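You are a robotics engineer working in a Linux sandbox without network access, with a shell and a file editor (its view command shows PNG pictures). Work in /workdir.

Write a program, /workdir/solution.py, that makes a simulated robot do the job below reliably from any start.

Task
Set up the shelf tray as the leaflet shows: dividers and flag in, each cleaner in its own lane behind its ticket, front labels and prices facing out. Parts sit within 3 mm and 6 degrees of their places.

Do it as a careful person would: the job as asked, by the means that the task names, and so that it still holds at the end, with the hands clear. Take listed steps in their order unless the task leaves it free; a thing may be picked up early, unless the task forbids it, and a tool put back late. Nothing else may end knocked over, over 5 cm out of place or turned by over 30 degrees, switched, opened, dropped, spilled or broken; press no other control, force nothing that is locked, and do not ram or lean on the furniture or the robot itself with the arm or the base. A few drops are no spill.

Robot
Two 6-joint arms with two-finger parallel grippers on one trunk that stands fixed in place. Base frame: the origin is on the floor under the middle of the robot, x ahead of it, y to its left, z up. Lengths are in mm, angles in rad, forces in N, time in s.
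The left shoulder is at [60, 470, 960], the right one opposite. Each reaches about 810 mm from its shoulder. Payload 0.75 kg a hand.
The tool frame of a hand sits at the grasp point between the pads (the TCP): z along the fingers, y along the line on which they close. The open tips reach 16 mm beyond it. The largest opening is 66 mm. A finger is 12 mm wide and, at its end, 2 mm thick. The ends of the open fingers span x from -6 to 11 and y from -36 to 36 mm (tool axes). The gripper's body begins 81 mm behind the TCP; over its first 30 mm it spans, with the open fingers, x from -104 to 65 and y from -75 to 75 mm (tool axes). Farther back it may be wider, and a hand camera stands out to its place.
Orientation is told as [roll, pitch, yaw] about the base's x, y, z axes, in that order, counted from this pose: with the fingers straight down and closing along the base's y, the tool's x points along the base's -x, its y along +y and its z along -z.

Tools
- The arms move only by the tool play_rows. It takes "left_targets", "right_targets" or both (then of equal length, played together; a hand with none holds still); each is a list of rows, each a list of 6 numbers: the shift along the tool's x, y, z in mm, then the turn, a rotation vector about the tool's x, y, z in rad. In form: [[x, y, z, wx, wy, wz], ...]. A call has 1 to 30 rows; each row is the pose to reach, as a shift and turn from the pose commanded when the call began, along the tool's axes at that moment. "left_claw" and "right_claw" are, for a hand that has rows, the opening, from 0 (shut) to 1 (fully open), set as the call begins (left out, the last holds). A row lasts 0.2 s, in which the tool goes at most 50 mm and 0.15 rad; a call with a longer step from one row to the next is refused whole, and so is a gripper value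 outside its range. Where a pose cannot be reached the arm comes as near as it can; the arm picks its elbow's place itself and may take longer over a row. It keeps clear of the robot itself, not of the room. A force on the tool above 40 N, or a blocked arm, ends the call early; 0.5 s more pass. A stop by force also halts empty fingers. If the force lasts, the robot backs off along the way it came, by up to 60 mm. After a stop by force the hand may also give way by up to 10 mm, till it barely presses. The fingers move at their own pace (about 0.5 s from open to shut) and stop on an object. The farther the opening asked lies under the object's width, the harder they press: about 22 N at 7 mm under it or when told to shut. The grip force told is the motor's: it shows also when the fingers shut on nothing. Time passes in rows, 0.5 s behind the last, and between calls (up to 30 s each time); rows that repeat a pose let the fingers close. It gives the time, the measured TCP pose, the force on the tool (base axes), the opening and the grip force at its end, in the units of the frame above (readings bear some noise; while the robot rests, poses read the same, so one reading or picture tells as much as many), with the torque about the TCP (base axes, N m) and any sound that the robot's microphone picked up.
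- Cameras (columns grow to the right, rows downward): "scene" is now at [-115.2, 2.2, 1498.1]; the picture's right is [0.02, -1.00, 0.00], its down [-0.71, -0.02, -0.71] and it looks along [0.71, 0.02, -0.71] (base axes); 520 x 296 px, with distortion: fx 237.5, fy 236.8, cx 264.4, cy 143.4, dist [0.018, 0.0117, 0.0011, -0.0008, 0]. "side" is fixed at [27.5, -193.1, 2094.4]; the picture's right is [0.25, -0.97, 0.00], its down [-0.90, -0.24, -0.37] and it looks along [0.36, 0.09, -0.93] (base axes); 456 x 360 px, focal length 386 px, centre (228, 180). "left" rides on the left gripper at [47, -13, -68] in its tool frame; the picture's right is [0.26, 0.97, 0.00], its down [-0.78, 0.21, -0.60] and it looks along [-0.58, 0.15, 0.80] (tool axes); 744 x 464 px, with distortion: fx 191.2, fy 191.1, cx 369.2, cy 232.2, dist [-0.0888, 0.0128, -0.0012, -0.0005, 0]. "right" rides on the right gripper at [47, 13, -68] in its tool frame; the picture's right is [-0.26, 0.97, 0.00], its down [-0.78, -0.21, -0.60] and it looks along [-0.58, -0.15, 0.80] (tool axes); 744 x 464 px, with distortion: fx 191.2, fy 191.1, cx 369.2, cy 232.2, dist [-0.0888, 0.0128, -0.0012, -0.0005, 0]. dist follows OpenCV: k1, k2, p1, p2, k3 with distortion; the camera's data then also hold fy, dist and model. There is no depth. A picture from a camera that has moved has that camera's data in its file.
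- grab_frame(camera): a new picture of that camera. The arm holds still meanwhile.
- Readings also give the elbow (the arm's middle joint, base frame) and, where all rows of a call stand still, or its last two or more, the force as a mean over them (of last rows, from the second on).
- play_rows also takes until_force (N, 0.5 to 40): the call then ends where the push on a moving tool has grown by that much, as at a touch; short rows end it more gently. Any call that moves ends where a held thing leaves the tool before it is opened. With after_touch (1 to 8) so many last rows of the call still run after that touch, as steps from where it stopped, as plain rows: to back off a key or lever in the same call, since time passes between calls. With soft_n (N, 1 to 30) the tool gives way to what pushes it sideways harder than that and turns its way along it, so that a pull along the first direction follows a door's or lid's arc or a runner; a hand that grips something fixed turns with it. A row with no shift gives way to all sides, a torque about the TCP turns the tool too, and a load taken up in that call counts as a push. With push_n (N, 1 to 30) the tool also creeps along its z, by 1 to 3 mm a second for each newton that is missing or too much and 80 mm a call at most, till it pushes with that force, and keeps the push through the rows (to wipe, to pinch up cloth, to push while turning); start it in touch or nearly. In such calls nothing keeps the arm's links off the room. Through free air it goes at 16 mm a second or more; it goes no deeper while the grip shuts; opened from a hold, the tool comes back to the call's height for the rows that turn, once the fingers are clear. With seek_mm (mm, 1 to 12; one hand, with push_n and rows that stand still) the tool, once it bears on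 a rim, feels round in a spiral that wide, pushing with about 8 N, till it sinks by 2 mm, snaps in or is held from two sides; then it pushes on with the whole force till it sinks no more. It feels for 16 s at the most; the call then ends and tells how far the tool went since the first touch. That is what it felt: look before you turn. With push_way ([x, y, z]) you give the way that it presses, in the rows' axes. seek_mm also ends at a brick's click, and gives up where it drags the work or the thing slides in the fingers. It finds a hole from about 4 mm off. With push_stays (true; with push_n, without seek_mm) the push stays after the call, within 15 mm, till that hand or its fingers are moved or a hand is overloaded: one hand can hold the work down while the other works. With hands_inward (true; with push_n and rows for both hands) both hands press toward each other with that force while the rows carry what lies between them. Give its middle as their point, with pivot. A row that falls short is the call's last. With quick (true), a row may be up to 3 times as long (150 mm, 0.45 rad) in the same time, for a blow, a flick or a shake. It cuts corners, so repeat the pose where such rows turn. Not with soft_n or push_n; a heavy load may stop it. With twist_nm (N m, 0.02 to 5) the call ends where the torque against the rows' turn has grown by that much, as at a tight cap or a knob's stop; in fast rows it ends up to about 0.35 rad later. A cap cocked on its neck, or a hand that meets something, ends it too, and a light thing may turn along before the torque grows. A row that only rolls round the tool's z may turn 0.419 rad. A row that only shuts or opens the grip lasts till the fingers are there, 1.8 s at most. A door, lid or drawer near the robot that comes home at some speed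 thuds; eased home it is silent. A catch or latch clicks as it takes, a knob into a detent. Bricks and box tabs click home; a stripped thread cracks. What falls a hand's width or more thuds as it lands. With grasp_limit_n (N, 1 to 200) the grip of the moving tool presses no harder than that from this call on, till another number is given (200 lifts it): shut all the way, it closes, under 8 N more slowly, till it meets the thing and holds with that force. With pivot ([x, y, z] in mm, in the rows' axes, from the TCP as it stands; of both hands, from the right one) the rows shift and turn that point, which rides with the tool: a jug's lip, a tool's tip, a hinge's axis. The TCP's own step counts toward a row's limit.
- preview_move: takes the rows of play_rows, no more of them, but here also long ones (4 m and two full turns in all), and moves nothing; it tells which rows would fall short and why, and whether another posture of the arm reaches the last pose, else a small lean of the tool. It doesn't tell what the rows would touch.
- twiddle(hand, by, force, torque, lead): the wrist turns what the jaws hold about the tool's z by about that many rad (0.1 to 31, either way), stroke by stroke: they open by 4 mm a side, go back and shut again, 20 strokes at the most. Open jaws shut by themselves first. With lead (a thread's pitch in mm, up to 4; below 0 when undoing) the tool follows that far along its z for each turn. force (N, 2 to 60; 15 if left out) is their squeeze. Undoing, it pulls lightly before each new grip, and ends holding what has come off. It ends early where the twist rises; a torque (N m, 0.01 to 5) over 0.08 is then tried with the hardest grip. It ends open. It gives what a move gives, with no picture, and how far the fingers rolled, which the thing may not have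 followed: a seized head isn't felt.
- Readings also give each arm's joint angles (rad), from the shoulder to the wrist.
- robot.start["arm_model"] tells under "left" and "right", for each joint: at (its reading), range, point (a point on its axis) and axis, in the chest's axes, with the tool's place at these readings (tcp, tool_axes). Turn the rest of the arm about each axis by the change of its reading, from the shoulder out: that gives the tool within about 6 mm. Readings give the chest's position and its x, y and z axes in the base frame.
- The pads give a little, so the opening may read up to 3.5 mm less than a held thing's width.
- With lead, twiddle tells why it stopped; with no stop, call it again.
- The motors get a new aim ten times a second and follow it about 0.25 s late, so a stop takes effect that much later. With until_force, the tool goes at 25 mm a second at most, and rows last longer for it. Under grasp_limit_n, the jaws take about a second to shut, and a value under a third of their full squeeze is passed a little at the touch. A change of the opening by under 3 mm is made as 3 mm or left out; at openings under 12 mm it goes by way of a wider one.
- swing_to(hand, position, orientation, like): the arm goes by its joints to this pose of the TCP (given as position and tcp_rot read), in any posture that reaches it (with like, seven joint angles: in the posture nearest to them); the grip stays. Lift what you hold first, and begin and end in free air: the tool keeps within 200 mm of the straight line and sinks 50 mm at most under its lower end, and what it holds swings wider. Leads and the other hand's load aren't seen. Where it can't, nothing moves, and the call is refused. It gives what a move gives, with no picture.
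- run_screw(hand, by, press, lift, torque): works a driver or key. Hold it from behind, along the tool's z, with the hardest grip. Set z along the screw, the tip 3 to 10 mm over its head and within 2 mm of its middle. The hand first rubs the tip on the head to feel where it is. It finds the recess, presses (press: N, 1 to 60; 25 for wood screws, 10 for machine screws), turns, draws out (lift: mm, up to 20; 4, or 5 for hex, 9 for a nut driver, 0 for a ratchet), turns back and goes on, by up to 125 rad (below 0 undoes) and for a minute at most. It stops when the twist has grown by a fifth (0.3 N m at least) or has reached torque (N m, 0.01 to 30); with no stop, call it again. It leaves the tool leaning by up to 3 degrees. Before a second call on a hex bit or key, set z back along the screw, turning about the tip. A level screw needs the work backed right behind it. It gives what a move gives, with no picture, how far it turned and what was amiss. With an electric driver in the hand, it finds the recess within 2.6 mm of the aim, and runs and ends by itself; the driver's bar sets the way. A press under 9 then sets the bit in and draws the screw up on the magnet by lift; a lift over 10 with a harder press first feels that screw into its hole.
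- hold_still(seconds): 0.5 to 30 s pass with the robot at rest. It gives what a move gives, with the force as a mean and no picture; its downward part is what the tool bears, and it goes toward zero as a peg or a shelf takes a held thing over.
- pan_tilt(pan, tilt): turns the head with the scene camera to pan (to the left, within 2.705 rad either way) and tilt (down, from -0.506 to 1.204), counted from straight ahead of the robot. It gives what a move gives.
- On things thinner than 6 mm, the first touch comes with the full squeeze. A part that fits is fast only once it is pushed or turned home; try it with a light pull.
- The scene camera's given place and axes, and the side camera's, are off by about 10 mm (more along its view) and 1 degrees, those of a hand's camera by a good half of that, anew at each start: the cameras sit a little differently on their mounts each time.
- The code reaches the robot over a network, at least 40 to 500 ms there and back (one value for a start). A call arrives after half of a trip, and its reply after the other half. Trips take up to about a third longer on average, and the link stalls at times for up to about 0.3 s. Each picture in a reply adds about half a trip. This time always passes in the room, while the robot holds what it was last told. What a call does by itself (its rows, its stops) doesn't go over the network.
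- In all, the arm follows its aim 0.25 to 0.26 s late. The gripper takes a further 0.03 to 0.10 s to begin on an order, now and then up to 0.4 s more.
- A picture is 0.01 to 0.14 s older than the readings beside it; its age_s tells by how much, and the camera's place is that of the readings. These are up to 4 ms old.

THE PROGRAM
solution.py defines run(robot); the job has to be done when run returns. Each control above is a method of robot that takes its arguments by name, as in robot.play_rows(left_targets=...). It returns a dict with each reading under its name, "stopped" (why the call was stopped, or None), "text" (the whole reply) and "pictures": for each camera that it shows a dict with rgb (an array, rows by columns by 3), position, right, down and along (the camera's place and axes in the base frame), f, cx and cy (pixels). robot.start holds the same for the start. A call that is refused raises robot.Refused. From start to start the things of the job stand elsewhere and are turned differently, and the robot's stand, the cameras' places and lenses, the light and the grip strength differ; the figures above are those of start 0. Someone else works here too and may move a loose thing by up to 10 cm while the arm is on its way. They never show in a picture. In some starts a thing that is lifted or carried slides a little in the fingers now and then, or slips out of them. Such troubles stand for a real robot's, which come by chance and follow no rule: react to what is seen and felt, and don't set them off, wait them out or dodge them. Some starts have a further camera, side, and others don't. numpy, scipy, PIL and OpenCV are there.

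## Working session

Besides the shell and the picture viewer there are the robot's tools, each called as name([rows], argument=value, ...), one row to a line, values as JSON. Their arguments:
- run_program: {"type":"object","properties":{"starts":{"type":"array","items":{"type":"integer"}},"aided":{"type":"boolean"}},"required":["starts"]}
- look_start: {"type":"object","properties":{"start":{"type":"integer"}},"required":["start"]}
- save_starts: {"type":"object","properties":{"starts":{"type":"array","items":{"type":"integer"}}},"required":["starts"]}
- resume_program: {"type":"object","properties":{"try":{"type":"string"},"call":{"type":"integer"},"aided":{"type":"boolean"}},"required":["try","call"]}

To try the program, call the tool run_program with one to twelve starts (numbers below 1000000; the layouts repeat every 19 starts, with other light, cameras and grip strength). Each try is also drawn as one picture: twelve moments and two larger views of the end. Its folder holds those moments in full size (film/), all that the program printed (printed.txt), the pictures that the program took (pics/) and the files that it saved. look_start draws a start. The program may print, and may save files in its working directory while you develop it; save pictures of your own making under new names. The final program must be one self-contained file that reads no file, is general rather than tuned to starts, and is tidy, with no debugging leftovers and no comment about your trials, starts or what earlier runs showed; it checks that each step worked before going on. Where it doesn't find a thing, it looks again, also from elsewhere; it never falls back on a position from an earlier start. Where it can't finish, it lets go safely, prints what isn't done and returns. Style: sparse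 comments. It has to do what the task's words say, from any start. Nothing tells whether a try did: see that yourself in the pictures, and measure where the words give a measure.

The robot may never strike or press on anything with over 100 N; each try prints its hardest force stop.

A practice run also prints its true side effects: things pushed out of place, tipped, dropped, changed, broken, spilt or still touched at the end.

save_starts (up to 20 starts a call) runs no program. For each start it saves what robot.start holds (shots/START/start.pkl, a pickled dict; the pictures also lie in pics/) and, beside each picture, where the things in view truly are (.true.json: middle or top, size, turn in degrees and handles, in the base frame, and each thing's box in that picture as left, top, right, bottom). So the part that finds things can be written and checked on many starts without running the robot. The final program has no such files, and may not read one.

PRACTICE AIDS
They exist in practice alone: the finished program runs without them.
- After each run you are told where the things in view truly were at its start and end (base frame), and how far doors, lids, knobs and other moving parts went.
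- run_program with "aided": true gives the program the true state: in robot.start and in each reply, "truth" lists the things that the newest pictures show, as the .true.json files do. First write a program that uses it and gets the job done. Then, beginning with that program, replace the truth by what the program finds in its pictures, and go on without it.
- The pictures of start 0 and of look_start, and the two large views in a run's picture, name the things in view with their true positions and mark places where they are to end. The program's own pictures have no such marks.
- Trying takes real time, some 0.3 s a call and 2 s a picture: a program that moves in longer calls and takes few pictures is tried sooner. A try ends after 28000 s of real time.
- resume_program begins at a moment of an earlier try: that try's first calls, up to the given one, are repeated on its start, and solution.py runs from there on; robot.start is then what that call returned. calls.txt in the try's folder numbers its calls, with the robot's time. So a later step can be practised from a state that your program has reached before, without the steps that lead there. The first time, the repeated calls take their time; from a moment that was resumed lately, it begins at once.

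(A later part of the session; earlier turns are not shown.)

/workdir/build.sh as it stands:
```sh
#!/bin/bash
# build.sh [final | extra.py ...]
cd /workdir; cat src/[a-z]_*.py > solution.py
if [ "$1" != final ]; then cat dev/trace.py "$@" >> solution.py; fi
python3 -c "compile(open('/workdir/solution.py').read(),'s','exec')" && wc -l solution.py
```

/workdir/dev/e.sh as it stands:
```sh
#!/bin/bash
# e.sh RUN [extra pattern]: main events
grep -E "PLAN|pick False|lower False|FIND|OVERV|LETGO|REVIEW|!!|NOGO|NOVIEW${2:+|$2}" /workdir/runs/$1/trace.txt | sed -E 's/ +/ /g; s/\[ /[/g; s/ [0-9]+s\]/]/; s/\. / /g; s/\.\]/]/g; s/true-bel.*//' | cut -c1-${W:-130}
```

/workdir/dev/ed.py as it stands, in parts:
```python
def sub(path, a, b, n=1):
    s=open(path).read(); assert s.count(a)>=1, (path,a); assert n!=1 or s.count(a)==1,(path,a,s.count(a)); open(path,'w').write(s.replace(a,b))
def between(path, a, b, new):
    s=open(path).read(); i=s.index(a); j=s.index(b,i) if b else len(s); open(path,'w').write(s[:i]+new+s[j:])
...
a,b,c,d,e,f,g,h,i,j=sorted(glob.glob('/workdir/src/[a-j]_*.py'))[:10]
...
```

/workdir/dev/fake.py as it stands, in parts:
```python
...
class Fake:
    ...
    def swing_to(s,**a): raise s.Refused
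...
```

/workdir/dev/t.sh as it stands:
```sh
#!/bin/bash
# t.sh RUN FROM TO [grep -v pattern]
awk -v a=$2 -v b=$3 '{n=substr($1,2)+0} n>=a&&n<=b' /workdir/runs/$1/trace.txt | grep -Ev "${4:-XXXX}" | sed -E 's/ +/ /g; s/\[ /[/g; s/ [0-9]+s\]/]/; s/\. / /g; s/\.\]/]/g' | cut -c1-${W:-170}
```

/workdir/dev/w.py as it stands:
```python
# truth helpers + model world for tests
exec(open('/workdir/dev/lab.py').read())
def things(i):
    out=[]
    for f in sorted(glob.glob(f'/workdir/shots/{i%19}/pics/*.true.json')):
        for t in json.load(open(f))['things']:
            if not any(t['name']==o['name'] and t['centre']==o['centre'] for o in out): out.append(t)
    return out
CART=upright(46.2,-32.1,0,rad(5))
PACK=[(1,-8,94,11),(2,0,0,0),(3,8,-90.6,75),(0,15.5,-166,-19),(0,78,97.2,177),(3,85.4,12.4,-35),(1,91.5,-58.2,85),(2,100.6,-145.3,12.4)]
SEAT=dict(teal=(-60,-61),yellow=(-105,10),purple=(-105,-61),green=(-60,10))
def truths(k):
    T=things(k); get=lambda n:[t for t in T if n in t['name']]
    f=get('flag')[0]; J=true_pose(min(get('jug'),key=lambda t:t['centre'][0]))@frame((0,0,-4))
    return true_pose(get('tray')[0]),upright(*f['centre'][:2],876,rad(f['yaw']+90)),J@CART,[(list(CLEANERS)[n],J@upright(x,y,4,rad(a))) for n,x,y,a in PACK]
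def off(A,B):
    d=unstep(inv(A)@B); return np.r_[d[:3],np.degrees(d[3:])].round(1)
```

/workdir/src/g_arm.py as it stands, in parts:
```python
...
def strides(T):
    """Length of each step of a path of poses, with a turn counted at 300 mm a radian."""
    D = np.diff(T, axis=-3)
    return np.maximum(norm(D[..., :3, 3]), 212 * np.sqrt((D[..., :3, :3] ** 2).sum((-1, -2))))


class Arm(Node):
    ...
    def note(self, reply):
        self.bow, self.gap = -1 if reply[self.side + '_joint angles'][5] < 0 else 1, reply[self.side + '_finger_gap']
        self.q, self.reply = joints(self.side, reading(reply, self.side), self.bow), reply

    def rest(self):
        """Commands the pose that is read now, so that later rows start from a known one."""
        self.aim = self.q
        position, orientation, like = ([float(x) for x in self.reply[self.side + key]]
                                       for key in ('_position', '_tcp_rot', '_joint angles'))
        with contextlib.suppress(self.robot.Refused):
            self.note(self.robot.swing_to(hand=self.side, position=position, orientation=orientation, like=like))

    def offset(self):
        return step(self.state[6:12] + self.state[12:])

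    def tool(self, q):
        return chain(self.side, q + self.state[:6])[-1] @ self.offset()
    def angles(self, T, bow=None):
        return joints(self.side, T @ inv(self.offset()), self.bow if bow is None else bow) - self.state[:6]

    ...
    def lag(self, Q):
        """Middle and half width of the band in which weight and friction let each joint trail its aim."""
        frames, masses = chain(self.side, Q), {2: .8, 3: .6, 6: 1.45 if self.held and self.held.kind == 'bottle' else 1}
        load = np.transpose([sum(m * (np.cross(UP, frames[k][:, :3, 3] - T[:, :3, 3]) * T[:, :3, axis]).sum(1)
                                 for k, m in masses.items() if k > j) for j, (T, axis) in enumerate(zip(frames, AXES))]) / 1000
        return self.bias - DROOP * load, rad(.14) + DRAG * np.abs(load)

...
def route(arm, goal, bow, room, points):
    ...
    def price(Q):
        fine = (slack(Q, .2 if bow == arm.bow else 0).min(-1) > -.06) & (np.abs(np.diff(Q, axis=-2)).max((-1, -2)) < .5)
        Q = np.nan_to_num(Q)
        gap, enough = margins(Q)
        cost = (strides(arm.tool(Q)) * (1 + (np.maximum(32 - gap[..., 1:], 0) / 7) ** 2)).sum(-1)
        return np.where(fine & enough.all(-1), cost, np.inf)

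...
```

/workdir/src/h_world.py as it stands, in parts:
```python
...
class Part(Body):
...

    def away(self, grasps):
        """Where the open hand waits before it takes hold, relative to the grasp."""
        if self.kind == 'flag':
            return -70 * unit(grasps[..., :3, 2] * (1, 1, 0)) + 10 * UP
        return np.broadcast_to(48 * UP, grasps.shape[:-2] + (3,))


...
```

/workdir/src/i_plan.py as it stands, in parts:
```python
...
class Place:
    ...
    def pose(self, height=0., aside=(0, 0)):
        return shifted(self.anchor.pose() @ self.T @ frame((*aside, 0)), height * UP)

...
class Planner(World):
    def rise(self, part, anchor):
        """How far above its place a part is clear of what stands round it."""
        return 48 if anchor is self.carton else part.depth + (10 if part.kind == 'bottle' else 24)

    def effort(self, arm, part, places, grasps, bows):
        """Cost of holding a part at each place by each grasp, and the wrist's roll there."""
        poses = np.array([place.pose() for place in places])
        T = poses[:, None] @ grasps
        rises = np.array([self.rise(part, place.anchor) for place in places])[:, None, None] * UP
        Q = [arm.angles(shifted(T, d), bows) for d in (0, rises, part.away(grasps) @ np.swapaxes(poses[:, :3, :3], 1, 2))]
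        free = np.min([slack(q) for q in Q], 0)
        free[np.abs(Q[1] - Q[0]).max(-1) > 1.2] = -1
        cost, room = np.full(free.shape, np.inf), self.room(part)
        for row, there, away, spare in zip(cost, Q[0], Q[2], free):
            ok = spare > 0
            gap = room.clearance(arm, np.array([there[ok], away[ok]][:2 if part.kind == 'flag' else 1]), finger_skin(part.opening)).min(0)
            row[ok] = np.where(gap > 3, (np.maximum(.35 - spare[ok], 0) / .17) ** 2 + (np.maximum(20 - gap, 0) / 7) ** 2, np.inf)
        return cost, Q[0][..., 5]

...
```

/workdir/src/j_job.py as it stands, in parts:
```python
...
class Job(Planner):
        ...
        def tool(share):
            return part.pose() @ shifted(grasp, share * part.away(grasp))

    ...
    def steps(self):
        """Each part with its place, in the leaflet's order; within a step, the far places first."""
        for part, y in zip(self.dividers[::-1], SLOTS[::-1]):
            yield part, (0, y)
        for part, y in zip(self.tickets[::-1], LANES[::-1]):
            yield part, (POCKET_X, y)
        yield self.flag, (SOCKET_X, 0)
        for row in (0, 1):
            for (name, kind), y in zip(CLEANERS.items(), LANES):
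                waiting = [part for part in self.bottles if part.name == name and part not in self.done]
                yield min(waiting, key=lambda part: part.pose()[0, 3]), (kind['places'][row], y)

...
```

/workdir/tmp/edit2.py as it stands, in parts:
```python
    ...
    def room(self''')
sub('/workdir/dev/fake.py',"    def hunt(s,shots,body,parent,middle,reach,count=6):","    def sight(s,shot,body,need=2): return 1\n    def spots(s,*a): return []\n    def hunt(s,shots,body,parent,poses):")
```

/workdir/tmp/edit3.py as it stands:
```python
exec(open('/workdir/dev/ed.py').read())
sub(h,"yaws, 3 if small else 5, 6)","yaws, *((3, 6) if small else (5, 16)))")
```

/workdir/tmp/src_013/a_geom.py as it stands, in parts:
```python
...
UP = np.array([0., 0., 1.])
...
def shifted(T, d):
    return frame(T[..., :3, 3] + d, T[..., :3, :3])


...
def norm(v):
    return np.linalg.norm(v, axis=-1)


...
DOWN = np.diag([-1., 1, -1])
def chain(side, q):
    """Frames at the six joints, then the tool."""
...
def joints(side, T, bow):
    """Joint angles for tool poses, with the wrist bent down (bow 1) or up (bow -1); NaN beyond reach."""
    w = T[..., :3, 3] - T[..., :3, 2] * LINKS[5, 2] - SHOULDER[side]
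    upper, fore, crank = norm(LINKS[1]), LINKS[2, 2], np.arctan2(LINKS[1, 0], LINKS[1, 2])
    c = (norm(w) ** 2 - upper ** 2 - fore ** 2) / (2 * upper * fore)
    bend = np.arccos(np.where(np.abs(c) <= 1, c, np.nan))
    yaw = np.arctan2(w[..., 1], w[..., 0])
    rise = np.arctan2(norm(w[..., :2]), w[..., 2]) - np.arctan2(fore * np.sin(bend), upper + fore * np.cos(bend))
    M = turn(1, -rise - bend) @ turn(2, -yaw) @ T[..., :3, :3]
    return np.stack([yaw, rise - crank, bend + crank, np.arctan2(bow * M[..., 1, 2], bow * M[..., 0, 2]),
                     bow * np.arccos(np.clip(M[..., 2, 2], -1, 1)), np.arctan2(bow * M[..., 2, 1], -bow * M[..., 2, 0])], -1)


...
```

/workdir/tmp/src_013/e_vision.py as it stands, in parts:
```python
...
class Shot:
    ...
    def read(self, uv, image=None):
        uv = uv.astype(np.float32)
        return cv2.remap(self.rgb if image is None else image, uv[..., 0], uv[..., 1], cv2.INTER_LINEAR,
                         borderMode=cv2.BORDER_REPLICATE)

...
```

```bash
cd /workdir && cat src/c_models.py | cut -c1-220; cat tmp/dryall.sh; cat tmp/dry*.py | head -120; cat dev/ed.py
```

```text
# ---------------------------------------------------------------- the things (x ahead, y left, origin under the middle)

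TABLE_Z = 876.
TABLE, GREY, PALE, SLATE, SHADE = (65, 72, 82), (120, 125, 128), (185, 188, 190), (80, 90, 102), (30, 33, 38)
WHITE, BLACK, CARD, TAN, UNSEEN = (145, 147, 146), (36, 36, 38), (135, 100, 70), (142, 126, 100), (np.nan,) * 3
SLOTS, LANES = (79.2, 7.2, -95.), (121.3, 43.2, -43.7, -129.)
POCKET_X, SOCKET_X, FLOOR_Z, FRONT_Z, BACK_Z, SOCKET_Z = -80.6, 82., 12., 28., 40., 47.7
DIVIDER_SEATS, TICKET_SEATS = [(-50, y) for y in (-118, -158, -198)], [(x, y) for x in (-60, -105) for y in (10, -61)]


def tray_pieces():
    pieces = [box((-90.6, 90.6), (-167.1, 167.1), (3.5, FLOOR_Z), GREY),
              box((-74, -61.8), (-161.6, 161.6), (FLOOR_Z, FRONT_Z + .3), SLATE),
              box((62.6, 74.2), (-161.6, 161.6), (FLOOR_Z, BACK_Z), SLATE),
              box((SOCKET_X - 5.8, SOCKET_X + 5.8), (-9.4, 9.4), (FLOOR_Z, SOCKET_Z), SLATE),
              box((SOCKET_X - 3, SOCKET_X + 2.2), (-6.6, 6.6), (40, SOCKET_Z + .1), SHADE)]
    for s in (-1, 1):
        pieces += [box((-74.3, 74.3), (161.6 * s, 165.4 * s), (FLOOR_Z, 56.8), GREY),
                   box((-74.3, 74.3), (161.6 * s, 165.4 * s), (56.8, 57), PALE)]
    for y in LANES:
        pieces += [box((-85.5, -74), (y - 32.9, y + 32.9), (FLOOR_Z, FRONT_Z - .4), SLATE),
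                   box((POCKET_X - 2.7, POCKET_X + 2.5), (y - 30.5, y + 30.5), (20, FRONT_Z - .3), SHADE)]
    for y in SLOTS:
        pieces += [box((-71.5, -61.7), (y - 2.7, y + 2.7), (FLOOR_Z, FRONT_Z + .4), SHADE),
                   box((62.5, 70.5), (y - 2.7, y + 2.7), (FLOOR_Z, BACK_Z + .1), SHADE)]
    return pieces


def holder_pieces():
    return ([box((-123.6, 25), (-218, 46.4), (0, 8), BLACK), box((-5, 5), (-9.5, 9.5), (8, 41), BLACK)]
            + [box((x - 73.3, x + 73.3), (y - 4.2, y + 4.2), (8, 25.5), BLACK) for x, y in DIVIDER_SEATS]
            + [box((x - 4.2, x + 4.2), (y - 33, y + 33), (8, 24.5), BLACK) for x, y in TICKET_SEATS])


def carton_pieces():
    return ([box((-89.7, 89.7), (-174.7, 174.7), (0, 4), (85, 62, 45))]
            + [box((s * 89.7, s * 87), (-174.7, 174.7), (0, 36), CARD) for s in (-1, 1)]
            + [box((-89.7, 89.7), (s * 174.7, s * 172), (0, 36), CARD) for s in (-1, 1)])


def divider_pieces():
    rims = [((-71, 71), (64.8, 65)), ((-71, -70.8), (0, 64.8)), ((70.8, 71), (0, 64.8))]
    return [box((-70.8, 70.8), (-2, 2), (0, 64.8), WHITE)] + [box(x, (-2, 2), z, PALE) for x, z in rims]


def ticket_pieces(colour):
    return [box((-2, 2), (-30, 30), (0, 50), colour), box((-2.2, -2), (-27.2, 27.2), (20.7, 45.4), (170, 170, 165))]


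def flag_pieces():
    return [box((-3, 3), (-6.3, 6.3), (0, 179), (175, 177, 176)), box((-2, 2), (-44, 44), (179, 235), (190, 40, 35))]


def spout(ends):
    """A cone between two rings, each given as height, y, radius and its tilt toward -y."""
    return np.vstack([ring(0, r, r, 0, 2, 16) @ turn(0, rad(tilt)).T + (0, y, z) for z, y, r, tilt in ends]), TAN


def bottle_pieces(kind):
    rows, (low, high, wide, narrow, y) = kind['rows'], kind['cap']
    body, cap, label = kind['colours']
    pieces = loft(rows, body) + loft([(low, wide, wide, y, 2), (high, narrow, narrow, y, 2)], cap)
    return pieces + [sticker(rows, side, *place, label) for side, place in zip((-1, 1), kind['labels'])] + kind['more']


# rows: height, half depth, half width, y of the middle, squareness; cap: from, to, radii, y; places: back, front
CLEANERS = {
    'toilet cleaner': dict(
        rows=[(0, 13.3, 27.4, 0, 3.3), (5, 18.1, 31.1, 0, 3.2), (40, 18.2, 32.8, -.1, 3.7), (86.3, 16.3, 32.8, 1.2, 3.5),
              (94.6, 16.8, 29.7, 4.4, 3), (115.5, 14.3, 18.2, 16.7, 2.5), (128.1, 12.1, 11.9, 17.8, 2.1)],
        cap=(128.8, 139.4, 12.4, 11.6, 16.5), labels=[((-15.2, 27.8), (11.9, 94)), ((-14.9, 27.4), (12.5, 91))],
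        colours=[(28, 55, 59), TAN, (76, 102, 80)], places=(21, -34),
        more=[spout([(139.4, 16.5, 9.8, 0), (147.1, 11.5, 6.9, 35)]), spout([(147.1, 11.5, 4.4, 35), (156, 5.3, 3.4, 35)])]),
    'bathroom cleaner': dict(
        rows=[(0, 12, 22.7, 0, 3.4), (5, 16.3, 27, 0, 3.2), (20, 16.6, 26.8, 0, 2.9), (68.7, 16.3, 24.3, 0, 3),
              (120.1, 16.5, 26.5, 0, 3.4), (140.7, 16.5, 27.1, 0, 2.9), (148.1, 15.2, 21.5, 0, 2.4), (153.5, 11.6, 11.6, 0, 2)],
        cap=(154.2, 178.8, 13.2, 11.7, 0), labels=[((-19.1, 19.3), (29.9, 119.2)), ((-18.4, 19.4), (31.1, 117.2))],
        colours=[(185, 125, 18), (78, 50, 42), (145, 162, 80)], places=(20.5, -34.5), more=[]),
    'floor cleaner': dict(
        rows=[(0, 14.8, 32.6, 0, 4.2), (6, 20.1, 37.9, 0, 4), (20, 21.5, 43, -.2, 4.1), (139.2, 21.2, 42.8, -.1, 4.3),
              (153.5, 19.8, 36.4, 2.7, 3.5), (161.3, 16.8, 26.1, 4.3, 2.4), (165.6, 12, 12.6, 3.7, 2.1)],
        cap=(166.4, 185.9, 11.8, 11, 3.7), labels=[((-12.2, 36), (22.7, 124.1)), ((-11.7, 35.2), (25.1, 122.2))],
        colours=[(155, 146, 188), (70, 105, 38), (165, 162, 135)], places=(24, -33), more=[]),
    'bleach': dict(
        rows=[(z, r, r, 0, 2) for z, r in ((0, 18.9), (3, 23.4), (9, 25.7), (69.9, 26.1), (74, 25.3), (80.4, 22.3), (84.2, 21.1),
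                                           (99.6, 25.7), (116.5, 24.6), (125.3, 20.7), (132.2, 15.4), (137.2, 9.7))],
        cap=(137.9, 151.9, 11, 10.5, 0), labels=[], colours=[(125, 168, 145), (38, 38, 42), None], places=(30.5, -30),
        more=loft([(z, 26.3, 26.3, 0, 2) for z in (18.2, 62.3)], (160, 157, 145)))}
# Label artwork: half of the bearings that it spans, heights, ground colour, marks (bearings, heights, colour)
PRINT = {
    'toilet cleaner': (60, (12, 92), (11, 40, 46), [
        (132, 206, 10, 93, (62, 85, 64)), (144, 198, 68, 87, (102, 107, 90)), (142, 198, 34, 50, (33, 53, 44)),
        (132, 206, 22, 33, (57, 46, 34)), (336, 406, 11, 91, (70, 87, 70)), (345, 397, 22, 40, (108, 107, 109))]),
    'bathroom cleaner': (33, (34, 116), (130, 137, 66), [
        (158, 203, 91, 112, (188, 164, 85)), (145, 214, 67, 82, (102, 102, 51)), (152, 208, 41, 48, (110, 112, 56)),
        (338, 384, 109, 114, (109, 109, 58)), (330, 392, 43, 62, (159, 157, 151)), (328, 392, 33, 41, (110, 111, 54))]),
    'floor cleaner': (50, (26, 122), (148, 138, 160), [
        (136, 196, 24, 124, (155, 148, 128)), (144, 188, 97, 119, (119, 107, 102)), (152, 180, 55, 80, (101, 115, 66)),
        (199, 221, 46, 118, (75, 70, 80)), (320, 344, 46, 118, (75, 70, 80)), (346, 404, 25, 122, (148, 141, 125))]),
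    'bleach': (90, (19, 61), (148, 142, 132), [
        (0, 360, 20, 21.5, (70, 75, 62)), (0, 360, 57.5, 59, (70, 75, 62)), (136, 224, 44.5, 50.5, (80, 87, 72)),
        (151, 208, 32, 38, (120, 103, 76)), (165, 194, 24.5, 27.5, (100, 104, 90)), (274, 307, 24, 54, (126, 123, 112)),
        (318, 352, 36, 45, (98, 101, 91)), (368, 421, 27, 52, (152, 148, 152)), (372, 414, 33, 48, (88, 87, 90)),
        (72, 128, 24, 42, (129, 126, 116)), (75, 125, 48, 52, (96, 99, 87))])}
TICKETS = {'teal': (20, 85, 90), 'yellow': (215, 160, 25), 'purple': (135, 100, 195), 'green': (110, 185, 130)}


def finger_pieces(s):
    def section(z, x, y):
        return box(x, (y[0] * s, y[1] * s), (z,), None)[0]

    tip = [section(16, (-1.2, 8.2), (0, 2)), section(-27, (17.1,), (3.4, 19.8)), section(-47, (-23.7,), (6.1, 20))]
    root = [section(-25, (-12, 16.8), (5, 19)), section(-41, (-17, 22), (6.5, 32)),
            section(-53, (-24, 22), (6.5, 33)), section(-76, (-20, 22), (7, 28))]
    return [(np.vstack(tip), BLACK), (np.vstack(root), UNSEEN)]


def hand_pieces(inset=0):
    return [box(*(np.add(span, (inset, -inset)) for span in spans), UNSEEN) for spans in (
        [(-30, 30), (-75, 75), (-111, -78)], [(-104, -20), (-25, 25), (-135, -81)], [(20, 65), (-30, 30), (-111, -81)],
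        [(35, 60), (-26, 26), (-81, -60)], [(-32, 32), (-35, 35), (-200, -111)])]
cd /workdir; export OMP_NUM_THREADS=1
python3 dev/fake.py "${A:-range(0,10)}" v $@ > tmp/dryA.txt 2>&1 & python3 dev/fake.py "${B:-range(10,19)}" v $@ > tmp/dryB.txt 2>&1; wait
python3 - <<'F'
for f in 'AB':
    L=open(f'/workdir/tmp/dry{f}.txt').read().split('\n')
    for a,b in zip(L[::2],L[1::2]):
        print(a)
        w=b.split(' | ')
        bad=[i for i,x in enumerate(w) if 'NO' in x]
        if bad:
            i=bad[0]; j=max(k for k in range(i+1) if ':' in w[k] or k==0)
            print('     ',len(bad),' | '.join(w[j:i+2]))
        elif 'STUCK' in a: print('     ',' | '.join(x for x in w if ':' in x)[-300:])
F
import sys,pickle,numpy as np,json,glob,os,io,contextlib
sys.path.insert(0,'/workdir')
import solution as S
st=pickle.load(open(f'shots/{sys.argv[1]}/start.pkl','rb'))
st['truth']=[t for f in glob.glob(f'shots/{sys.argv[1]}/pics/*.true.json') for t in json.load(open(f))['things']]
st['stopped']=None; st['text']=''
class Fake:
    start=st
    def play_rows(s,**k):
        for n in ('left','right'):
            if n+'_targets' in k:
                r=np.array(k[n+'_targets'][-1]); R=S.rpy(*st[n+'_tcp_rot']); st[n+'_position']=list(st[n+'_position']+R@r[:3])
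                st[n+'_tcp_rot']=list(S.Rot.from_matrix(R@S.Rot.from_rotvec(r[3:]).as_matrix()@S.R0).as_euler('xyz'))
        return st
    def grab_frame(s,**k): return {}
    def __getattr__(s,n): return lambda **k: s.start
os.chdir('tmp')
with contextlib.redirect_stdout(io.StringIO()): S.run(Fake())
print('ok',len(S.CALLS),len(S.LOG))
def sub(path, a, b, n=1):
    s=open(path).read(); assert s.count(a)>=1, (path,a); assert n!=1 or s.count(a)==1,(path,a,s.count(a)); open(path,'w').write(s.replace(a,b))
def between(path, a, b, new):
    s=open(path).read(); i=s.index(a); j=s.index(b,i) if b else len(s); open(path,'w').write(s[:i]+new+s[j:])
import glob
a,b,c,d,e,f,g,h,i,j=sorted(glob.glob('/workdir/src/[a-j]_*.py'))[:10]
t='/workdir/dev/trace.py'
```

```bash
cd /workdir && cp -r src tmp/src_014 && cat dev/fake.py | cut -c1-200; python3 - <<'EOF'
exec(open('/workdir/dev/ed.py').read())
between(g,"    def rest(self):","    def offset(self):",'''    def rest(self):
        """Commands a pose that holds the arm where it is now, so that later rows start from a known one."""
        self.aim, aim = self.q, self.q + self.lag(self.q[None])[0][0]
        T = chain(self.side, aim)[-1]
        R = T[:3, :3] @ DOWN
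        orientation = np.arctan2([R[2, 1], -R[2, 0], R[1, 0]], [R[2, 2], norm(R[:2, 0]), R[0, 0]])
        with contextlib.suppress(self.robot.Refused):
            self.note(self.robot.swing_to(hand=self.side, position=T[:3, 3].tolist(), orientation=orientation.tolist(),
                                          like=[float(angle) for angle in self.reply[self.side + '_joint angles']]))
            self.aim = aim

''')
sub(g,"        cost = (strides(arm.tool(Q)) * (1 + (np.maximum(32 - gap[..., 1:], 0) / 7) ** 2)).sum(-1)\n",
"        risk = (np.maximum(32 - gap, 0) / 7) ** 2 + (arm.held.strain(Q) if arm.held else 0)\n        cost = (strides(arm.tool(Q)) * (1 + risk[..., 1:])).sum(-1)\n")
sub(h,'''    def away(self, grasps):''','''    def strain(self, Q):
        """Cost of a nearly straight elbow, whose friction under a heavy load reads like a blow."""
        bend = 1. if self.name == 'floor cleaner' else .8 if self.kind == 'bottle' else .6
        return (np.maximum(bend - Q[..., 2], 0) / .1) ** 2

    def away(self, grasps):''')
sub(i,"        return cost, Q[0][..., 5]","        return cost + part.strain(np.nan_to_num(Q[1])), Q[0][..., 5]")
sub(c,"places=(21, -34)","places=(21.4, -33.6, -.7)")
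sub(c,"places=(20.5, -34.5)","places=(21.3, -33.7, 0)")
sub(c,"places=(24, -33)","places=(24.2, -32.8, .3)")
sub(c,"places=(30.5, -30)","places=(30.7, -29.8, 0)")
sub(c,"places: back, front","places: back, front, aside")
sub(j,"(kind['places'][row], y)","(kind['places'][row], y + kind['places'][2])")
EOF
./build.sh final; cp tmp/dryA.txt tmp/dryA0.txt; cp tmp/dryB.txt tmp/dryB0.txt; head -c 1500 tmp/dryA0.txt
```

```text
# kinematic stand-in: no pictures, perception = truth; checks the planner on all layouts
exec(open('/workdir/dev/w.py').read())
class Fake:
    def __init__(s,k):
        s.start=pickle.load(open(f'/workdir/shots/{k}/start.pkl','rb')); s.T={a:reading(s.start,a) for a in ('left','right')}; s.gap=dict(left=66,right=66); s.calls=s.rows=s.pics=0; s.bow=dict(left=1,
    def play_rows(s,**a):
        s.calls+=1
        for side in s.T:
            if side+'_targets' in a:
                R=np.array(a[side+'_targets']); assert len(R)<=30; s.rows+=len(R); P=[np.eye(4)]+[step(r) for r in R]
                for x,y in zip(P,P[1:]):
                    d=unstep(inv(x)@y); assert norm(d[:3])<=50 and norm(d[3:])<=.15,d
                s.T[side]=s.T[side]@P[-1]
                if side+'_claw' in a: s.gap[side]=max(66*a[side+'_claw'],s.width)
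        r=dict(stopped=None,time_s=0)
        for side,T in s.T.items():
            M=T[:3,:3]@DOWN; r[side+'_position']=T[:3,3]; r[side+'_tcp_rot']=[np.arctan2(M[2,1],M[2,2]),-np.arcsin(M[2,0]),np.arctan2(M[1,0],M[0,0])]; r[side+'_finger_gap']=s.gap[side]; r[side+'_joint
        return r
    def pan_tilt(s,**a): pass
    class Refused(Exception): pass
    def swing_to(s,**a): raise s.Refused
_send=Arm.send
def send(s,aims,**o): s.robot.bow[s.side]=np.sign(aims[-1,4]); return _send(s,aims,**o)
Arm.send=send
Arm.lag=lambda s,Q:(0*Q,0*Q+1e-4)
def desc(G): z=G[:3,2]; return f'az{np.degrees(np.arctan2(z[1],z[0])):.0f} t{np.degrees(np.arccos(np.clip(-z[2],-1,1))):.0f}{"u" if G[2,0]<1e-6 else "T"}'
class Dry(Job):
    def shoot(s,arm=None): s.robot.pics+=1
    def match(s,shots,body): return [1]
    def calibrate(s,arm,shots): return True
    def face(s,shot,part): return True
    def sure(s,part): return True
    def sight(s,shot,body,need=2): return 1
    def spots(s,*a): return []
    def hunt(s,shots,body,parent,poses):
        tr,ho,ca,bots=s.truth
        if body in s.bottles: body.reset(s.carton,inv(ca)@[T for n,T in bots if n==body.name][s.bottles.index(body)%2],SEATED)
        else: body.reset(None,dict(tray=tr,holder=ho,carton=ca)[body.name],SEATED)
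        s.known+=[b for b in s.group(body) if b not in s.known]; return True
    def name_tickets(s,shots):
        s.tickets=[s.tickets[TICKET_SEATS.index(SEAT[c])] for c in TICKETS]
        for t,c in zip(s.tickets,TICKETS): t.name=c
        return True
    def plan(s,part,goal):
        r=Job.plan(s,part,goal); arm,k,place,left=r; s.robot.width=part.width; G=part.grasps[k]
        c=[s.effort(arm,part,[p],G[None],part.bows[k])[0].min() for p in (Place(part.parent,part.state),place)]
        s.out.append(f"{part.name[:4]}:{arm.side[0].upper()} {desc(part.pose()@G)}>{desc(place.pose()@G)}"+('' if place is goal else f'@{place.anchor.name[0]}{place.T[1,3]:.0f}')+f' {c[0]:.0f},{c[1]:.
        return r
    def go(s,arm,T,opening=None,bow=1):
        r=Job.go(s,arm,T,opening,bow)
        if not r: s.out.append(f'NOGO-{arm.side}{T[:3,3].round()}')
        return r
    def view(s,arm,targets,*a,**k):
        r=Job.view(s,arm,targets,*a,**k)
        if VERB: s.out.append(f'<{desc(arm.pose())} d{norm(arm.camera.pose()[:3,3]-targets.mean(0)):.0f}>')
        if not r: s.out.append('NOVIEW')
        return r
VERB='v' in sys.argv
def layout(k):
    if k<19: return truths(k)
    g=np.random.default_rng(k); x,y=g.uniform(365,510),g.uniform(-15,125)
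    J=lambda dx,dy: upright(x+dx+g.uniform(-20,20),y+dy+g.uniform(-20,20),876,rad(g.uniform(-9,9)))
    tr,ho,ca=J(0,0),J(28,437),J(8,-395); j=ca@inv(CART)
    return tr,ho,ca,[(list(CLEANERS)[n],j@upright(x,y,4,rad(a))) for n,x,y,a in PACK]
def dry(k,truth=None):
    truth=layout(k); t0=time.time(); r=Fake(k%19); r.width=0; j=Dry(r); j.truth=truth or truths(k); j.out=[]; j.hops_=0
    try:
        j.work()
        res='ok'
    except Stuck as e: res=f'STUCK {e}'
    print(k,res,'tray',j.truth[0][:2,3],f'hops {j.hops_} calls {r.calls} rows {r.rows} pics {r.pics} {time.time()-t0:.0f}s'); 
    if 'q' not in sys.argv or res!='ok' or any('NO' in o for o in j.out): print('   ',' | '.join(j.out),flush=True)
if __name__=='__main__':
    for k in eval(sys.argv[1]): dry(k)
1882 solution.py
0 ok tray [494.  -1.] hops 23 calls 464 rows 4089 pics 265 20s
    <az-15 t35u d250> | <az-45 t35u d260> | <az15 t80u d200> | <az45 t35u d260> | <az45 t20u d270> | <az-0 t35u d338> | <az-60 t35u d270> | <az-0 t65u d270> | divi:L az0 t35u>az3 t35u@t7 5,0 | <az90 t50u d231> | <az90 t50u d231> | divi:R az3 t45u>az3 t45u 0,0 | <az-75 t50u d389> | <az-75 t50u d296> | divi:L az-0 t35u>az3 t35u 5,0 | <az90 t50u d231> | <az90 t50u d231> | divi:L az-0 t25u>az3 t25u 1,0 | <az90 t50u d389> | <az90 t50u d296> | gree:L az-90 t42u>az-87 t42u@t121 1,5 | <az15 t65u d231> | <az30 t65u d185> | gree:L az-87 t30u>az-87 t30u@t-44 1,1 | <az30 t65u d231> | <az30 t65u d231> | gree:R az93 t12u>az93 t12u 1,1 | <az-45 t65u d296> | <az-30 t65u d231> | purp:L az-90 t30u>az-87 t30u 1,1 | <az60 t65u d231> | <az60 t65u d231> | yell:L az-90 t6u>az-87 t6u 1,1 | <az0 t65u d296> | <az0 t65u d296> | teal:L az90 t18u>az93 t18u 1,2 | <az-0 t80u d231> | <az-0 t80u d231> | flag:L az-0 t80u>az3 t80u 1,1 FLIP | <az90 t65u d231> | <az90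 t65u d231> | toil:R az74 t35u>az63 t35u@t-44 0,0 | <az-30 t50u d269> | <az-30 t50u d269> | toil:L az-42 t48u>az-12 t48u 0,0 | <az45 t50u d452> | <az15 t50u d344> | bath:R az59 t35u>az48 t35u@t-44 0,0 | <az-75 t35u d344> | <az-15 t50u d269> | bath:L az-57 t48u>az-57 t48u 1,0 | <az45 t35u d452> | <az15 t50u d269> | floo:R az33 t48u>az33 t48u 0,0 | <az-30 t35u d452> | <az-0 t65u d269> | blea:R az108 t35u>az33 t35u 2,1 | <az-15 t65u d269> | <az-15 t65u d215> | toil:R az-45 t20u>az53 t20u@c1
```

```bash
cd /workdir && python3 - <<'EOF'
exec(open('/workdir/dev/ed.py').read())
sub(a,"np.arccos(np.where(np.abs(c) <= 1, c, np.nan))","np.arccos(np.where(np.abs(c) < 1.03, np.clip(c, -1, 1), np.nan))")
sub('/workdir/dev/fake.py',"""f' {c[0]:.0f},{c[1]:.""","""f' q{arm.angles(shifted(place.pose()@G,s.rise(part,place.anchor)*UP),part.bows[k])[2]:.2f}'+f' {c[0]:.0f},{c[1]:.""")
EOF
./build.sh final; time bash tmp/dryall.sh; grep -ho "floo:[^|]*" tmp/dryA.txt tmp/dryB.txt | awk '{print $1,$4}' | tr '\n' ';'; echo; grep -h "hops" tmp/dryA0.txt tmp/dryB0.txt | awk '{printf "%s:%s ",$1,$(NF-7)}'
```

```text
1882 solution.py
0 ok tray [494.  -1.] hops 24 calls 482 rows 4159 pics 275 26s
1 ok tray [501.  55.] hops 23 calls 461 rows 3927 pics 263 24s
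      1 bath:R az-21 t20T>az-71 t20T@c55 q0.84 0,1 | <az-61 t35u d582> | NOVIEW | <az-30 t65u d344>
2 ok tray [450. 142.] hops 22 calls 449 rows 3908 pics 251 27s
3 ok tray [471. -22.] hops 22 calls 449 rows 4001 pics 253 27s
4 ok tray [506.  40.] hops 24 calls 476 rows 4089 pics 275 30s
5 ok tray [435.  37.] hops 23 calls 463 rows 3977 pics 263 28s
6 ok tray [407.  86.] hops 21 calls 437 rows 3915 pics 241 31s
      1 toil:L az-44 t60u>az-54 t60u q2.09 0,0 | <az-108 t0T d461> | NOVIEW | <az30 t50u d269>
7 ok tray [353. -21.] hops 20 calls 411 rows 3663 pics 233 24s
      1 gree:R az87 t24u>az87 t24u q2.00 1,1 | <az-93 t36u d346> | NOVIEW | <az-45 t65u d231>
8 ok tray [390. 103.] hops 20 calls 419 rows 3792 pics 231 26s
9 ok tray [415.  52.] hops 22 calls 447 rows 3934 pics 251 27s
10 ok tray [361.  21.] hops 21 calls 426 rows 3758 pics 241 26s
11 ok tray [396.  -4.] hops 20 calls 404 rows 3630 pics 233 23s
      1 gree:R az88 t30u>az88 t30u q1.91 3,1 | <az-92 t42u d348> | NOVIEW | <az-60 t50u d296>
12 ok tray [428.  52.] hops 22 calls 440 rows 3865 pics 251 26s
13 ok tray [453.  59.] hops 23 calls 462 rows 3984 pics 263 27s
14 ok tray [438.  -6.] hops 22 calls 443 rows 3936 pics 253 28s
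      2 gree:R az94 t36u>az94 t36u q1.80 5,1 | <az-86 t42u d347> | NOVIEW | <az-45 t50u d231>
15 ok tray [472.  49.] hops 23 calls 469 rows 4119 pics 263 30s
16 ok tray [413.  40.] hops 23 calls 463 rows 3970 pics 263 27s
17 ok tray [381.  39.] hops 21 calls 425 rows 3732 pics 241 26s
18 ok tray [510.  98.] hops 25 calls 502 rows 4362 pics 281 34s
floo:R t60u;floo:R t48u;floo:R t60T;floo:R t60u;floo:R t60u@t-44;floo:L t35u;floo:R t60u;floo:R t48u;floo:R t48u;floo:R t60u;floo:R t60u;floo:R t48u;floo:R t48u;floo:R t60u;floo:R t60u;floo:R t35u;floo:R t35u;floo:R t60u;floo:R t48u;floo:R t48u;floo:R t48u;floo:R t35u;floo:R t35u;floo:R t35u;floo:R t35u;floo:R t48u;floo:R t48u;floo:R t60u;floo:R t48u;floo:R t48u;floo:R t35u;floo:R t60u;floo:R t48u;floo:R t48u;floo:R t48u;floo:R t48u;floo:R t48u;floo:R t60u@t-44;floo:L t60u;floo:R t60u;
0:23 4:24 7:20 12:22 
real	4m30.964s
user	8m6.766s
sys	0m2.839s
```

```bash
cd /workdir && grep -ho "floo:[^|]*" tmp/dryA.txt tmp/dryB.txt | grep -o "q[0-9.]*" | sort | head -12 | tr '\n' ' '; echo; grep -hoE "(toil|bath|blea):[^|]*" tmp/dryA.txt tmp/dryB.txt | grep -o "q[0-9.]*" | sort | head -12 | tr '\n' ' '; echo; W=170 dev/t.sh 014_start48 790 806 ; for r in 42 44 47 50 58; do echo == $r; W=120 dev/e.sh 014_start$r | grep -B1 -A3 "pick False" | head -12; done
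```

```text
q0.79 q0.84 q0.84 q0.84 q0.87 q0.88 q0.90 q0.93 q0.93 q0.93 q0.94 q0.95 
q0.64 q0.67 q0.71 q0.71 q0.71 q0.72 q0.73 q0.73 q0.73 q0.73 q0.74 q0.74 
[790 p269] go left [163 122 1014] az-15 t65u ok [1.8 -1.1 0.4 0.2 0.2 0.2] bow 1
[792 p271] fit tray L269=0.78 R270=0.69 [-0.2 0.5 -0.1 0 -0.1 -0.1] 
[792 p271] fit bathroom cleaner L269=0.83 R270=0.74 [0 -0 -0.1 0 -0.1 -0.1] lead 45
[792 p271] inspect True vs place [-0.5 -0.1 78 -0 0.1 -0 ] sd [0.7 0.4 0.3 0.2 0.3 0.4] gap 25.1 true-bel [-1.7 1.9 -0.1 0.2] | tray true-bel [-1.6 2 -0.1 0.2]
[792 p271] VARIANT B
[793 p271] glide r [332 65.2 1133.6] miss [-0.3 -0.4 2.6] [-0.1 0.1 0.1] F [4.6 14.7 3.7] 
[794 p271] glide r [332 65.2 1097.6] miss [0.3 0.6 0.3] [0 -0 -0.1] F [4.4 15.9 2 ] 
[795 p271] glide r [332 65.2 1065.6] miss [-0.7 0.6 0.6] [-0.1 -0.3 -0.2] F [4.7 14.4 0.1] 
[797 p273] fit tray L271=0.76 R272=0.66 [-0.2 0.4 -0.1 0 0.1 -0.1] 
[797 p273] fit bathroom cleaner L271=0.92 R272=0.65 [-0.1 0 -0 0 0 0.1] lead 45
[797 p273] inspect True vs place [0.2 0.6 7.6 0.1 -0.3 0.4] sd [0.8 0.4 0.3 0.2 0.3 0.3] gap 25.1 true-bel [-2 2 0.3 -0.2] | tray true-bel [-1.6 1.9 -0.1 0.2]
[798 p273] glide r [331.9 65.3 1057.4] miss [0.6 1.4 1.4] [-0.2 -0.6 -0.8] F [0.9 3.6 5.5] T
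[798 p273] foot [2.6 1.3 0.3]
[799 p273] glide r [331.9 65.3 1063.6] miss [0.8 0.7 -1 ] [-0.1 -0 0.1] F [-3.2 -10 -5.6] T
[800 p273] glide r [331.9 65.3 1057.4] miss [0.2 -0.5 1.6] [-0 -0.3 0.1] F [4.4 13 0.7] T
[800 p273] foot [0.8 0.1 0.5]
[801 p273] grip right 52 -> 52.1
[802 p273] glide r [331.9 64.8 1075.1] miss [-0.7 0.5 -0.3] [-0.4 0.2 0.2] F [-2.6 -9.8 -3.7] T
[803 p273] glide r [331.7 64.6 1108.7] miss [-0.6 1.8 0.5] [-0.3 0.2 0.4] F [-3 -11.5 -4.3] T
[805 p275] fit tray L273=0.68 R274=0.63 [-0.2 0.2 -0 -0 0 -0.1] 
[805 p275] fit bathroom cleaner L273=0.86 R274=0.68 [-2 -1.3 -0.2 0.1 -0.1 -0.5] lead 45
[805 p275] RELEASED bathroom cleaner [-1.3 -1.1 -0 0.1 -0.1 -0.6] true-bel [-2.8 1.4 -0.1 -0.2] | tray true-bel [-1.6 1.9 -0.1 0.2]
[805 p275] PLAN floor cleaner right [424 -471 1063] az21 t35u > [322 -17 1071] az7 t35u goal true-bel [-46.6 447.6 8.8 -12.9] | tray true-bel [-1.6 1.9 -0.1 0.2]
[806 p275] go left [140 97 1108] az-30 t50u ok [1 0.5 0.5 -0.2 0.3 -0.2] bow 1
== 42
[699 p237] PLAN toilet cleaner right [577 -240 1026] az47 t20u > [486 -228 1026] az-22 t20u stand carton [-35 110] 
[702 p238] pick False gap 51.8
[702 p238] FIND toilet cleaner
[704 p239] PLAN toilet cleaner right [578 -238 1025] az45 t20u > [487 -228 1026] az-37 t20u stand carton [-35 110] 
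[731 p249] PLAN toilet cleaner right [486 -230 1025] az98 t48u > [478 8 1034] az22 t48u stand tray [-31 -43.7] 
== 44
[719 p241] PLAN bathroom cleaner right [452 -315 1050] az-40 t60u > [377 131 1058] az51 t60u goal 
[728 p243] pick False gap 52.1
[728 p243] FIND bathroom cleaner
[730 p244] PLAN bathroom cleaner right [455 -317 1051] az-69 t35u > [356 -37 1059] az81 t35u stand tray [-31 -129] 
[761 p254] PLAN bathroom cleaner left [356 -34 1059] az-84 t35u > [379 134 1059] az36 t35u goal 
== 47
[836 p279] PLAN bleach right [439 -302 1034] az15 t20u > [365 -71 1043] az38 t20u goal 
[845 p281] pick False gap 52.1
[845 p281] FIND bleach
[847 p282] PLAN bleach right [437 -302 1034] az-1 t35u > [363 -73 1043] az38 t35u goal 
[878 p292] REVIEWING
== 50
[546 p188] PLAN toilet cleaner right [448 -228 1025] az61 t20u > [358 -231 1026] az-38 t20u stand carton [-35 110] 
[549 p189] pick False gap 51.8
[549 p189] FIND toilet cleaner
[551 p190] PLAN toilet cleaner right [448 -228 1026] az87 t20u > [358 -231 1026] az-24 t20u stand carton [-35 110] 
[579 p200] PLAN toilet cleaner right [357 -234 1025] az81 t48u > [394 28 1033] az13 t48u stand tray [-31 -43.7] 
== 58
[811 p272] PLAN bathroom cleaner right [546 -383 1049] az-69 t60u > [462 96 1058] az45 t60u goal 
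[820 p274] pick False gap 52.1
[820 p274] FIND bathroom cleaner
[822 p275] PLAN bathroom cleaner right [544 -386 1048] az-22 t20T > [487 -283 1048] az-71 t20T stand carton [-35 55] 
[852 p285] PLAN bathroom cleaner right [488 -294 1049] az79 t60u > [463 95 1058] az60 t60u goal 
```

```bash
cd /workdir && W=190 dev/t.sh 014_start44 719 730; W=190 dev/t.sh 014_start47 836 847; W=190 dev/t.sh 014_start58 811 822; W=190 dev/t.sh 014_start42 699 704; W=150 dev/e.sh 014_start42 | grep -B2 -A2 OVERV
```

```text
[719 p241] fit carton R240=0.85 [0.1 -0.5 0.1 -0 0 -0 ] 
[719 p241] fit bathroom cleaner R240=0.85 [-0.1 0 -0 0 0 -0.1] lead 1
[719 p241] PLAN bathroom cleaner right [452 -315 1050] az-40 t60u > [377 131 1058] az51 t60u goal true-bel [-1.6 -0.3 0.2 -178.9] | tray true-bel [-0.5 -0.6 -0.1 0.2]
[720 p241] go left [314 221 1105] az-45 t35u ok [-0 -1.1 -1.7 0.1 -0.1 0 ] bow 1
[721 p241] go right [452 -315 1098] az-40 t60u ok [-0.5 0.5 0.2 -0.2 -0.2 -0 ] bow 1
[722 p242] fit carton R241=0.9 [0.5 0.7 0.1 0.1 -0.1 0.1] 
[722 p242] fit bathroom cleaner R241=0.89 [-0.1 0.1 0.1 0 0 0.4] lead 1
[723 p242] glide r [451.7 -315.2 1085.6] miss [0.9 0.5 0.4] [0.1 -0.1 -0.2] F [1.2 1.1 2.4] 
[724 p242] glide r [451.7 -315.2 1064 ] miss [0.4 0.4 0.5] [-0.1 -0.1 -0.1] F [-0.4 1.1 2.8] 
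[725 p242] glide r [451.7 -315.2 1053.4] miss [1 -0.6 0.4] [-0.2 -0.1 -0.2] F [-0.3 2 3.5] 
[726 p243] fit carton R242=0.72 [0.3 0 0.1 0 -0 0.1] 
[726 p243] fit bathroom cleaner R242=0.69 [0 0.1 -0 -0 -0 179.8] lead 8
[727 p243] grip right 52 -> 52.1
[728 p243] glide r [451.7 -315.2 1097.6] miss [0.4 -0.2 -0.8] [-0 -0 -0.1] F [0.1 -0.2 -2.8] 
[728 p243] pick False gap 52.1
[728 p243] FIND bathroom cleaner
[729 p243] go right [388 -365 1075] az30 t35u ok [-0.5 0.5 -0.8 -0.2 -0.1 0.2] bow 1
[730 p244] fit carton R243=0.8 [0.4 -0.1 0.1 0.1 -0.1 -0.1] 
[730 p244] fit bathroom cleaner R243=0.81 [0.1 0.1 -0 -0 -0 0.7] lead 20
[730 p244] PLAN bathroom cleaner right [455 -317 1051] az-69 t35u > [356 -37 1059] az81 t35u stand tray [-31 -129] true-bel [-1.7 -0.5 0.2 0.2] | tray true-bel [-0.5 -0.6 -0.1 0.2]
[836 p279] fit carton R278=0.85 [0.4 0.6 0 -0.1 0.1 0.1] 
[836 p279] fit bleach R278=0.92 [0 0.2 0.1 0 -0 0.5] lead 13
[836 p279] PLAN bleach right [439 -302 1034] az15 t20u > [365 -71 1043] az38 t20u goal true-bel [3.7 0.1 1.1 -14.6] | tray true-bel [5.2 -1.1 0 -0.3]
[837 p279] go left [247 19 1071] az-30 t50u ok [0.4 0.8 -0.4 -0.3 -0 -0.1] bow 1
[838 p279] go right [439 -302 1082] az15 t20u ok [-0.7 -0.4 -0.2 0.4 -0.4 0.3] bow 1
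[839 p280] fit carton R279=0.92 [0.7 -0.2 -0.5 -0.1 0 -0 ] 
[839 p280] fit bleach R279=0.9 [0.1 0.1 0 -0 0 0.4] lead 13
[840 p280] glide r [439.3 -302 1070 ] miss [1 0.4 1.6] [0.3 -0.3 -0.1] F [-0.3 0.1 3.1] 
[841 p280] glide r [439.2 -301.9 1048.4] miss [0.8 -0.6 0.6] [0.1 -0.2 -0 ] F [0.7 0.4 3 ] 
[842 p280] glide r [439.2 -301.9 1037.8] miss [0.4 1.2 1.1] [-0.1 -0.2 0.1] F [-0.5 0.2 4 ] 
[843 p281] fit carton R280=0.9 [0.2 0.3 -0.2 -0 0 0.1] 
[843 p281] fit bleach R280=0.87 [0.1 0.2 -0 0 -0 -16 ] lead 18
[844 p281] grip right 52 -> 52.1
[845 p281] glide r [439.3 -302 1082 ] miss [0.7 -0.3 -0.5] [-0.1 -0.2 0.1] F [-1.9 -0.8 -3.8] 
[845 p281] pick False gap 52.1
[845 p281] FIND bleach
[846 p281] go right [374 -335 1074] az15 t35u ok [-0.7 -0.1 0.2 -0 0 -0.2] bow 1
[847 p282] fit carton R281=0.92 [-0.1 -0.2 0.3 0 0 -0 ] 
[847 p282] fit bleach R281=0.88 [0 0 0 0 0 -0.1] lead 34
[847 p282] PLAN bleach right [437 -302 1034] az-1 t35u > [363 -73 1043] az38 t35u goal true-bel [3.3 -0.1 1.1 1.1] | tray true-bel [5.3 -1.1 0 -0.3]
[811 p272] fit carton R271=0.85 [0.9 -1.5 -0 -0.2 -0.1 -0 ] 
[811 p272] fit bathroom cleaner R271=0.9 [-0.1 0.1 0 0 0 0 ] lead 2
[811 p272] PLAN bathroom cleaner right [546 -383 1049] az-69 t60u > [462 96 1058] az45 t60u goal true-bel [-1.1 -0.1 0.9 -177.5] | tray true-bel [1.6 -1.2 -0.1 -0.8]
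[812 p272] go left [324 191 1152] az-30 t35u ok [-0.2 0.5 -0.8 -0.2 -0.1 -0 ] bow 1
[813 p272] go right [546 -383 1097] az-69 t60u ok [1.4 -0.3 1.4 0.2 0 -0.5] bow 1
[814 p273] fit carton R272=0.79 [1.1 0.1 -1.2 -0 -0.1 0.1] 
[814 p273] fit bathroom cleaner R272=0.69 [-0.1 -0 -0.1 -0 -0 0.2] lead 2
[815 p273] glide r [546.7 -383.1 1084.8] miss [-0 0.6 -0.4] [0.4 -0.1 -0.1] F [0.1 1.1 2.2] 
[816 p273] glide r [546.6 -383 1063.2] miss [-0.4 0.1 -1.9] [-0 -0.1 -0.2] F [2.7 2 1.6] 
[817 p273] glide r [546.6 -383 1052.6] miss [0.3 -0.1 0.5] [-0 -0.1 -0.3] F [1 0.9 2.4] 
[818 p274] fit carton R273=0.75 [0.4 0.1 -0.3 -0.1 0 0 ] 
[818 p274] fit bathroom cleaner R273=0.73 [-0 0 0 0 -0 -179.8] lead 12
[819 p274] grip right 52 -> 52.1
[820 p274] glide r [546.7 -383.1 1096.8] miss [0.2 -0.6 0.3] [-0.1 -0 -0.2] F [1.9 1.2 -3.3] 
[820 p274] pick False gap 52.1
[820 p274] FIND bathroom cleaner
[821 p274] go right [487 -368 1073] az-30 t35u ok [1.7 -0.8 2.2 -0 0.2 -0 ] bow 1
[822 p275] fit carton R274=0.85 [-0.2 -0.6 -0.2 -0.1 0.1 -0 ] 
[822 p275] fit bathroom cleaner R274=0.88 [-0.2 -0.6 -0.1 -0 0.1 1.4] lead 12
[822 p275] PLAN bathroom cleaner right [544 -386 1048] az-22 t20T > [487 -283 1048] az-71 t20T stand carton [-35 55] true-bel [-2 0.1 1 0.6] | tray true-bel [1.5 -1.2 -0.1 -0.8]
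[699 p237] fit tray L235=0.76 R236=0.7 [0.3 -0.2 -0.3 -0 -0.1 0.2] 
[699 p237] fit bleach L235=0.79 R236=0.82 [-1.1 0.4 -0.2 0 -0.1 -0.3] lead 43
[699 p237] RELEASED bleach [-0.2 0.7 -0.1 0 -0 -0.5] true-bel [-3.5 0.8 -0.2 -0.5] | tray true-bel [-2.8 0.2 -0.3 0 ]
[699 p237] PLAN toilet cleaner right [577 -240 1026] az47 t20u > [486 -228 1026] az-22 t20u stand carton [-35 110] true-bel [-7.3 4.1 0.5 13.2] | tray true-bel [-2.8 0.2 -0.3 0 ]
[700 p237] go left [383 -98 1025] az-45 t65u ok [-1.7 1.1 -0.5 -0.4 -0.3 -0.6] bow 1
[701 p237] go right [577 -240 1074] az47 t20u ok [0.5 -0.5 -0.5 -0.1 -0.1 -0 ] bow 1
[702 p238] fit carton R237=0.57 [0.7 1.5 -0.6 0.1 0 0.1] 
[702 p238] fit toilet cleaner R237=0.35 JUMP R237=0.58 [3.1 -2.4 -0.1 -0.4 0.4 12.6] lead 34
[702 p238] pick False gap 51.8
[702 p238] FIND toilet cleaner
[703 p238] go right [520 -247 1066] az0 t35u ok [-1.3 0.4 -0.4 -0.1 -0 -0.2] bow 1
[704 p239] fit carton R238=0.79 [0.3 0.1 -0.5 -0 0.1 -0.1] 
[704 p239] fit toilet cleaner R238=0.73 [-0 -0.2 -0.1 -0 -0 0.4] lead 45
[704 p239] PLAN toilet cleaner right [578 -238 1025] az45 t20u > [487 -228 1026] az-37 t20u stand carton [-35 110] true-bel [-5.3 0.4 0.7 0.1] | tray true-bel [-2.7 0.2 -0.3 0 ]
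[4 p0] OVERVIEW ['tray', 'holder', 'carton']
[25 p9] OVERVIEW ['carton']
[39 p15] OVERVIEW ['carton']
[51 p21] PLAN divider left [461 273 941] az-4 t25u > [486 43 945] az7 t25u stand tray [0 7.2] 
[66 p23] FIND divider
```

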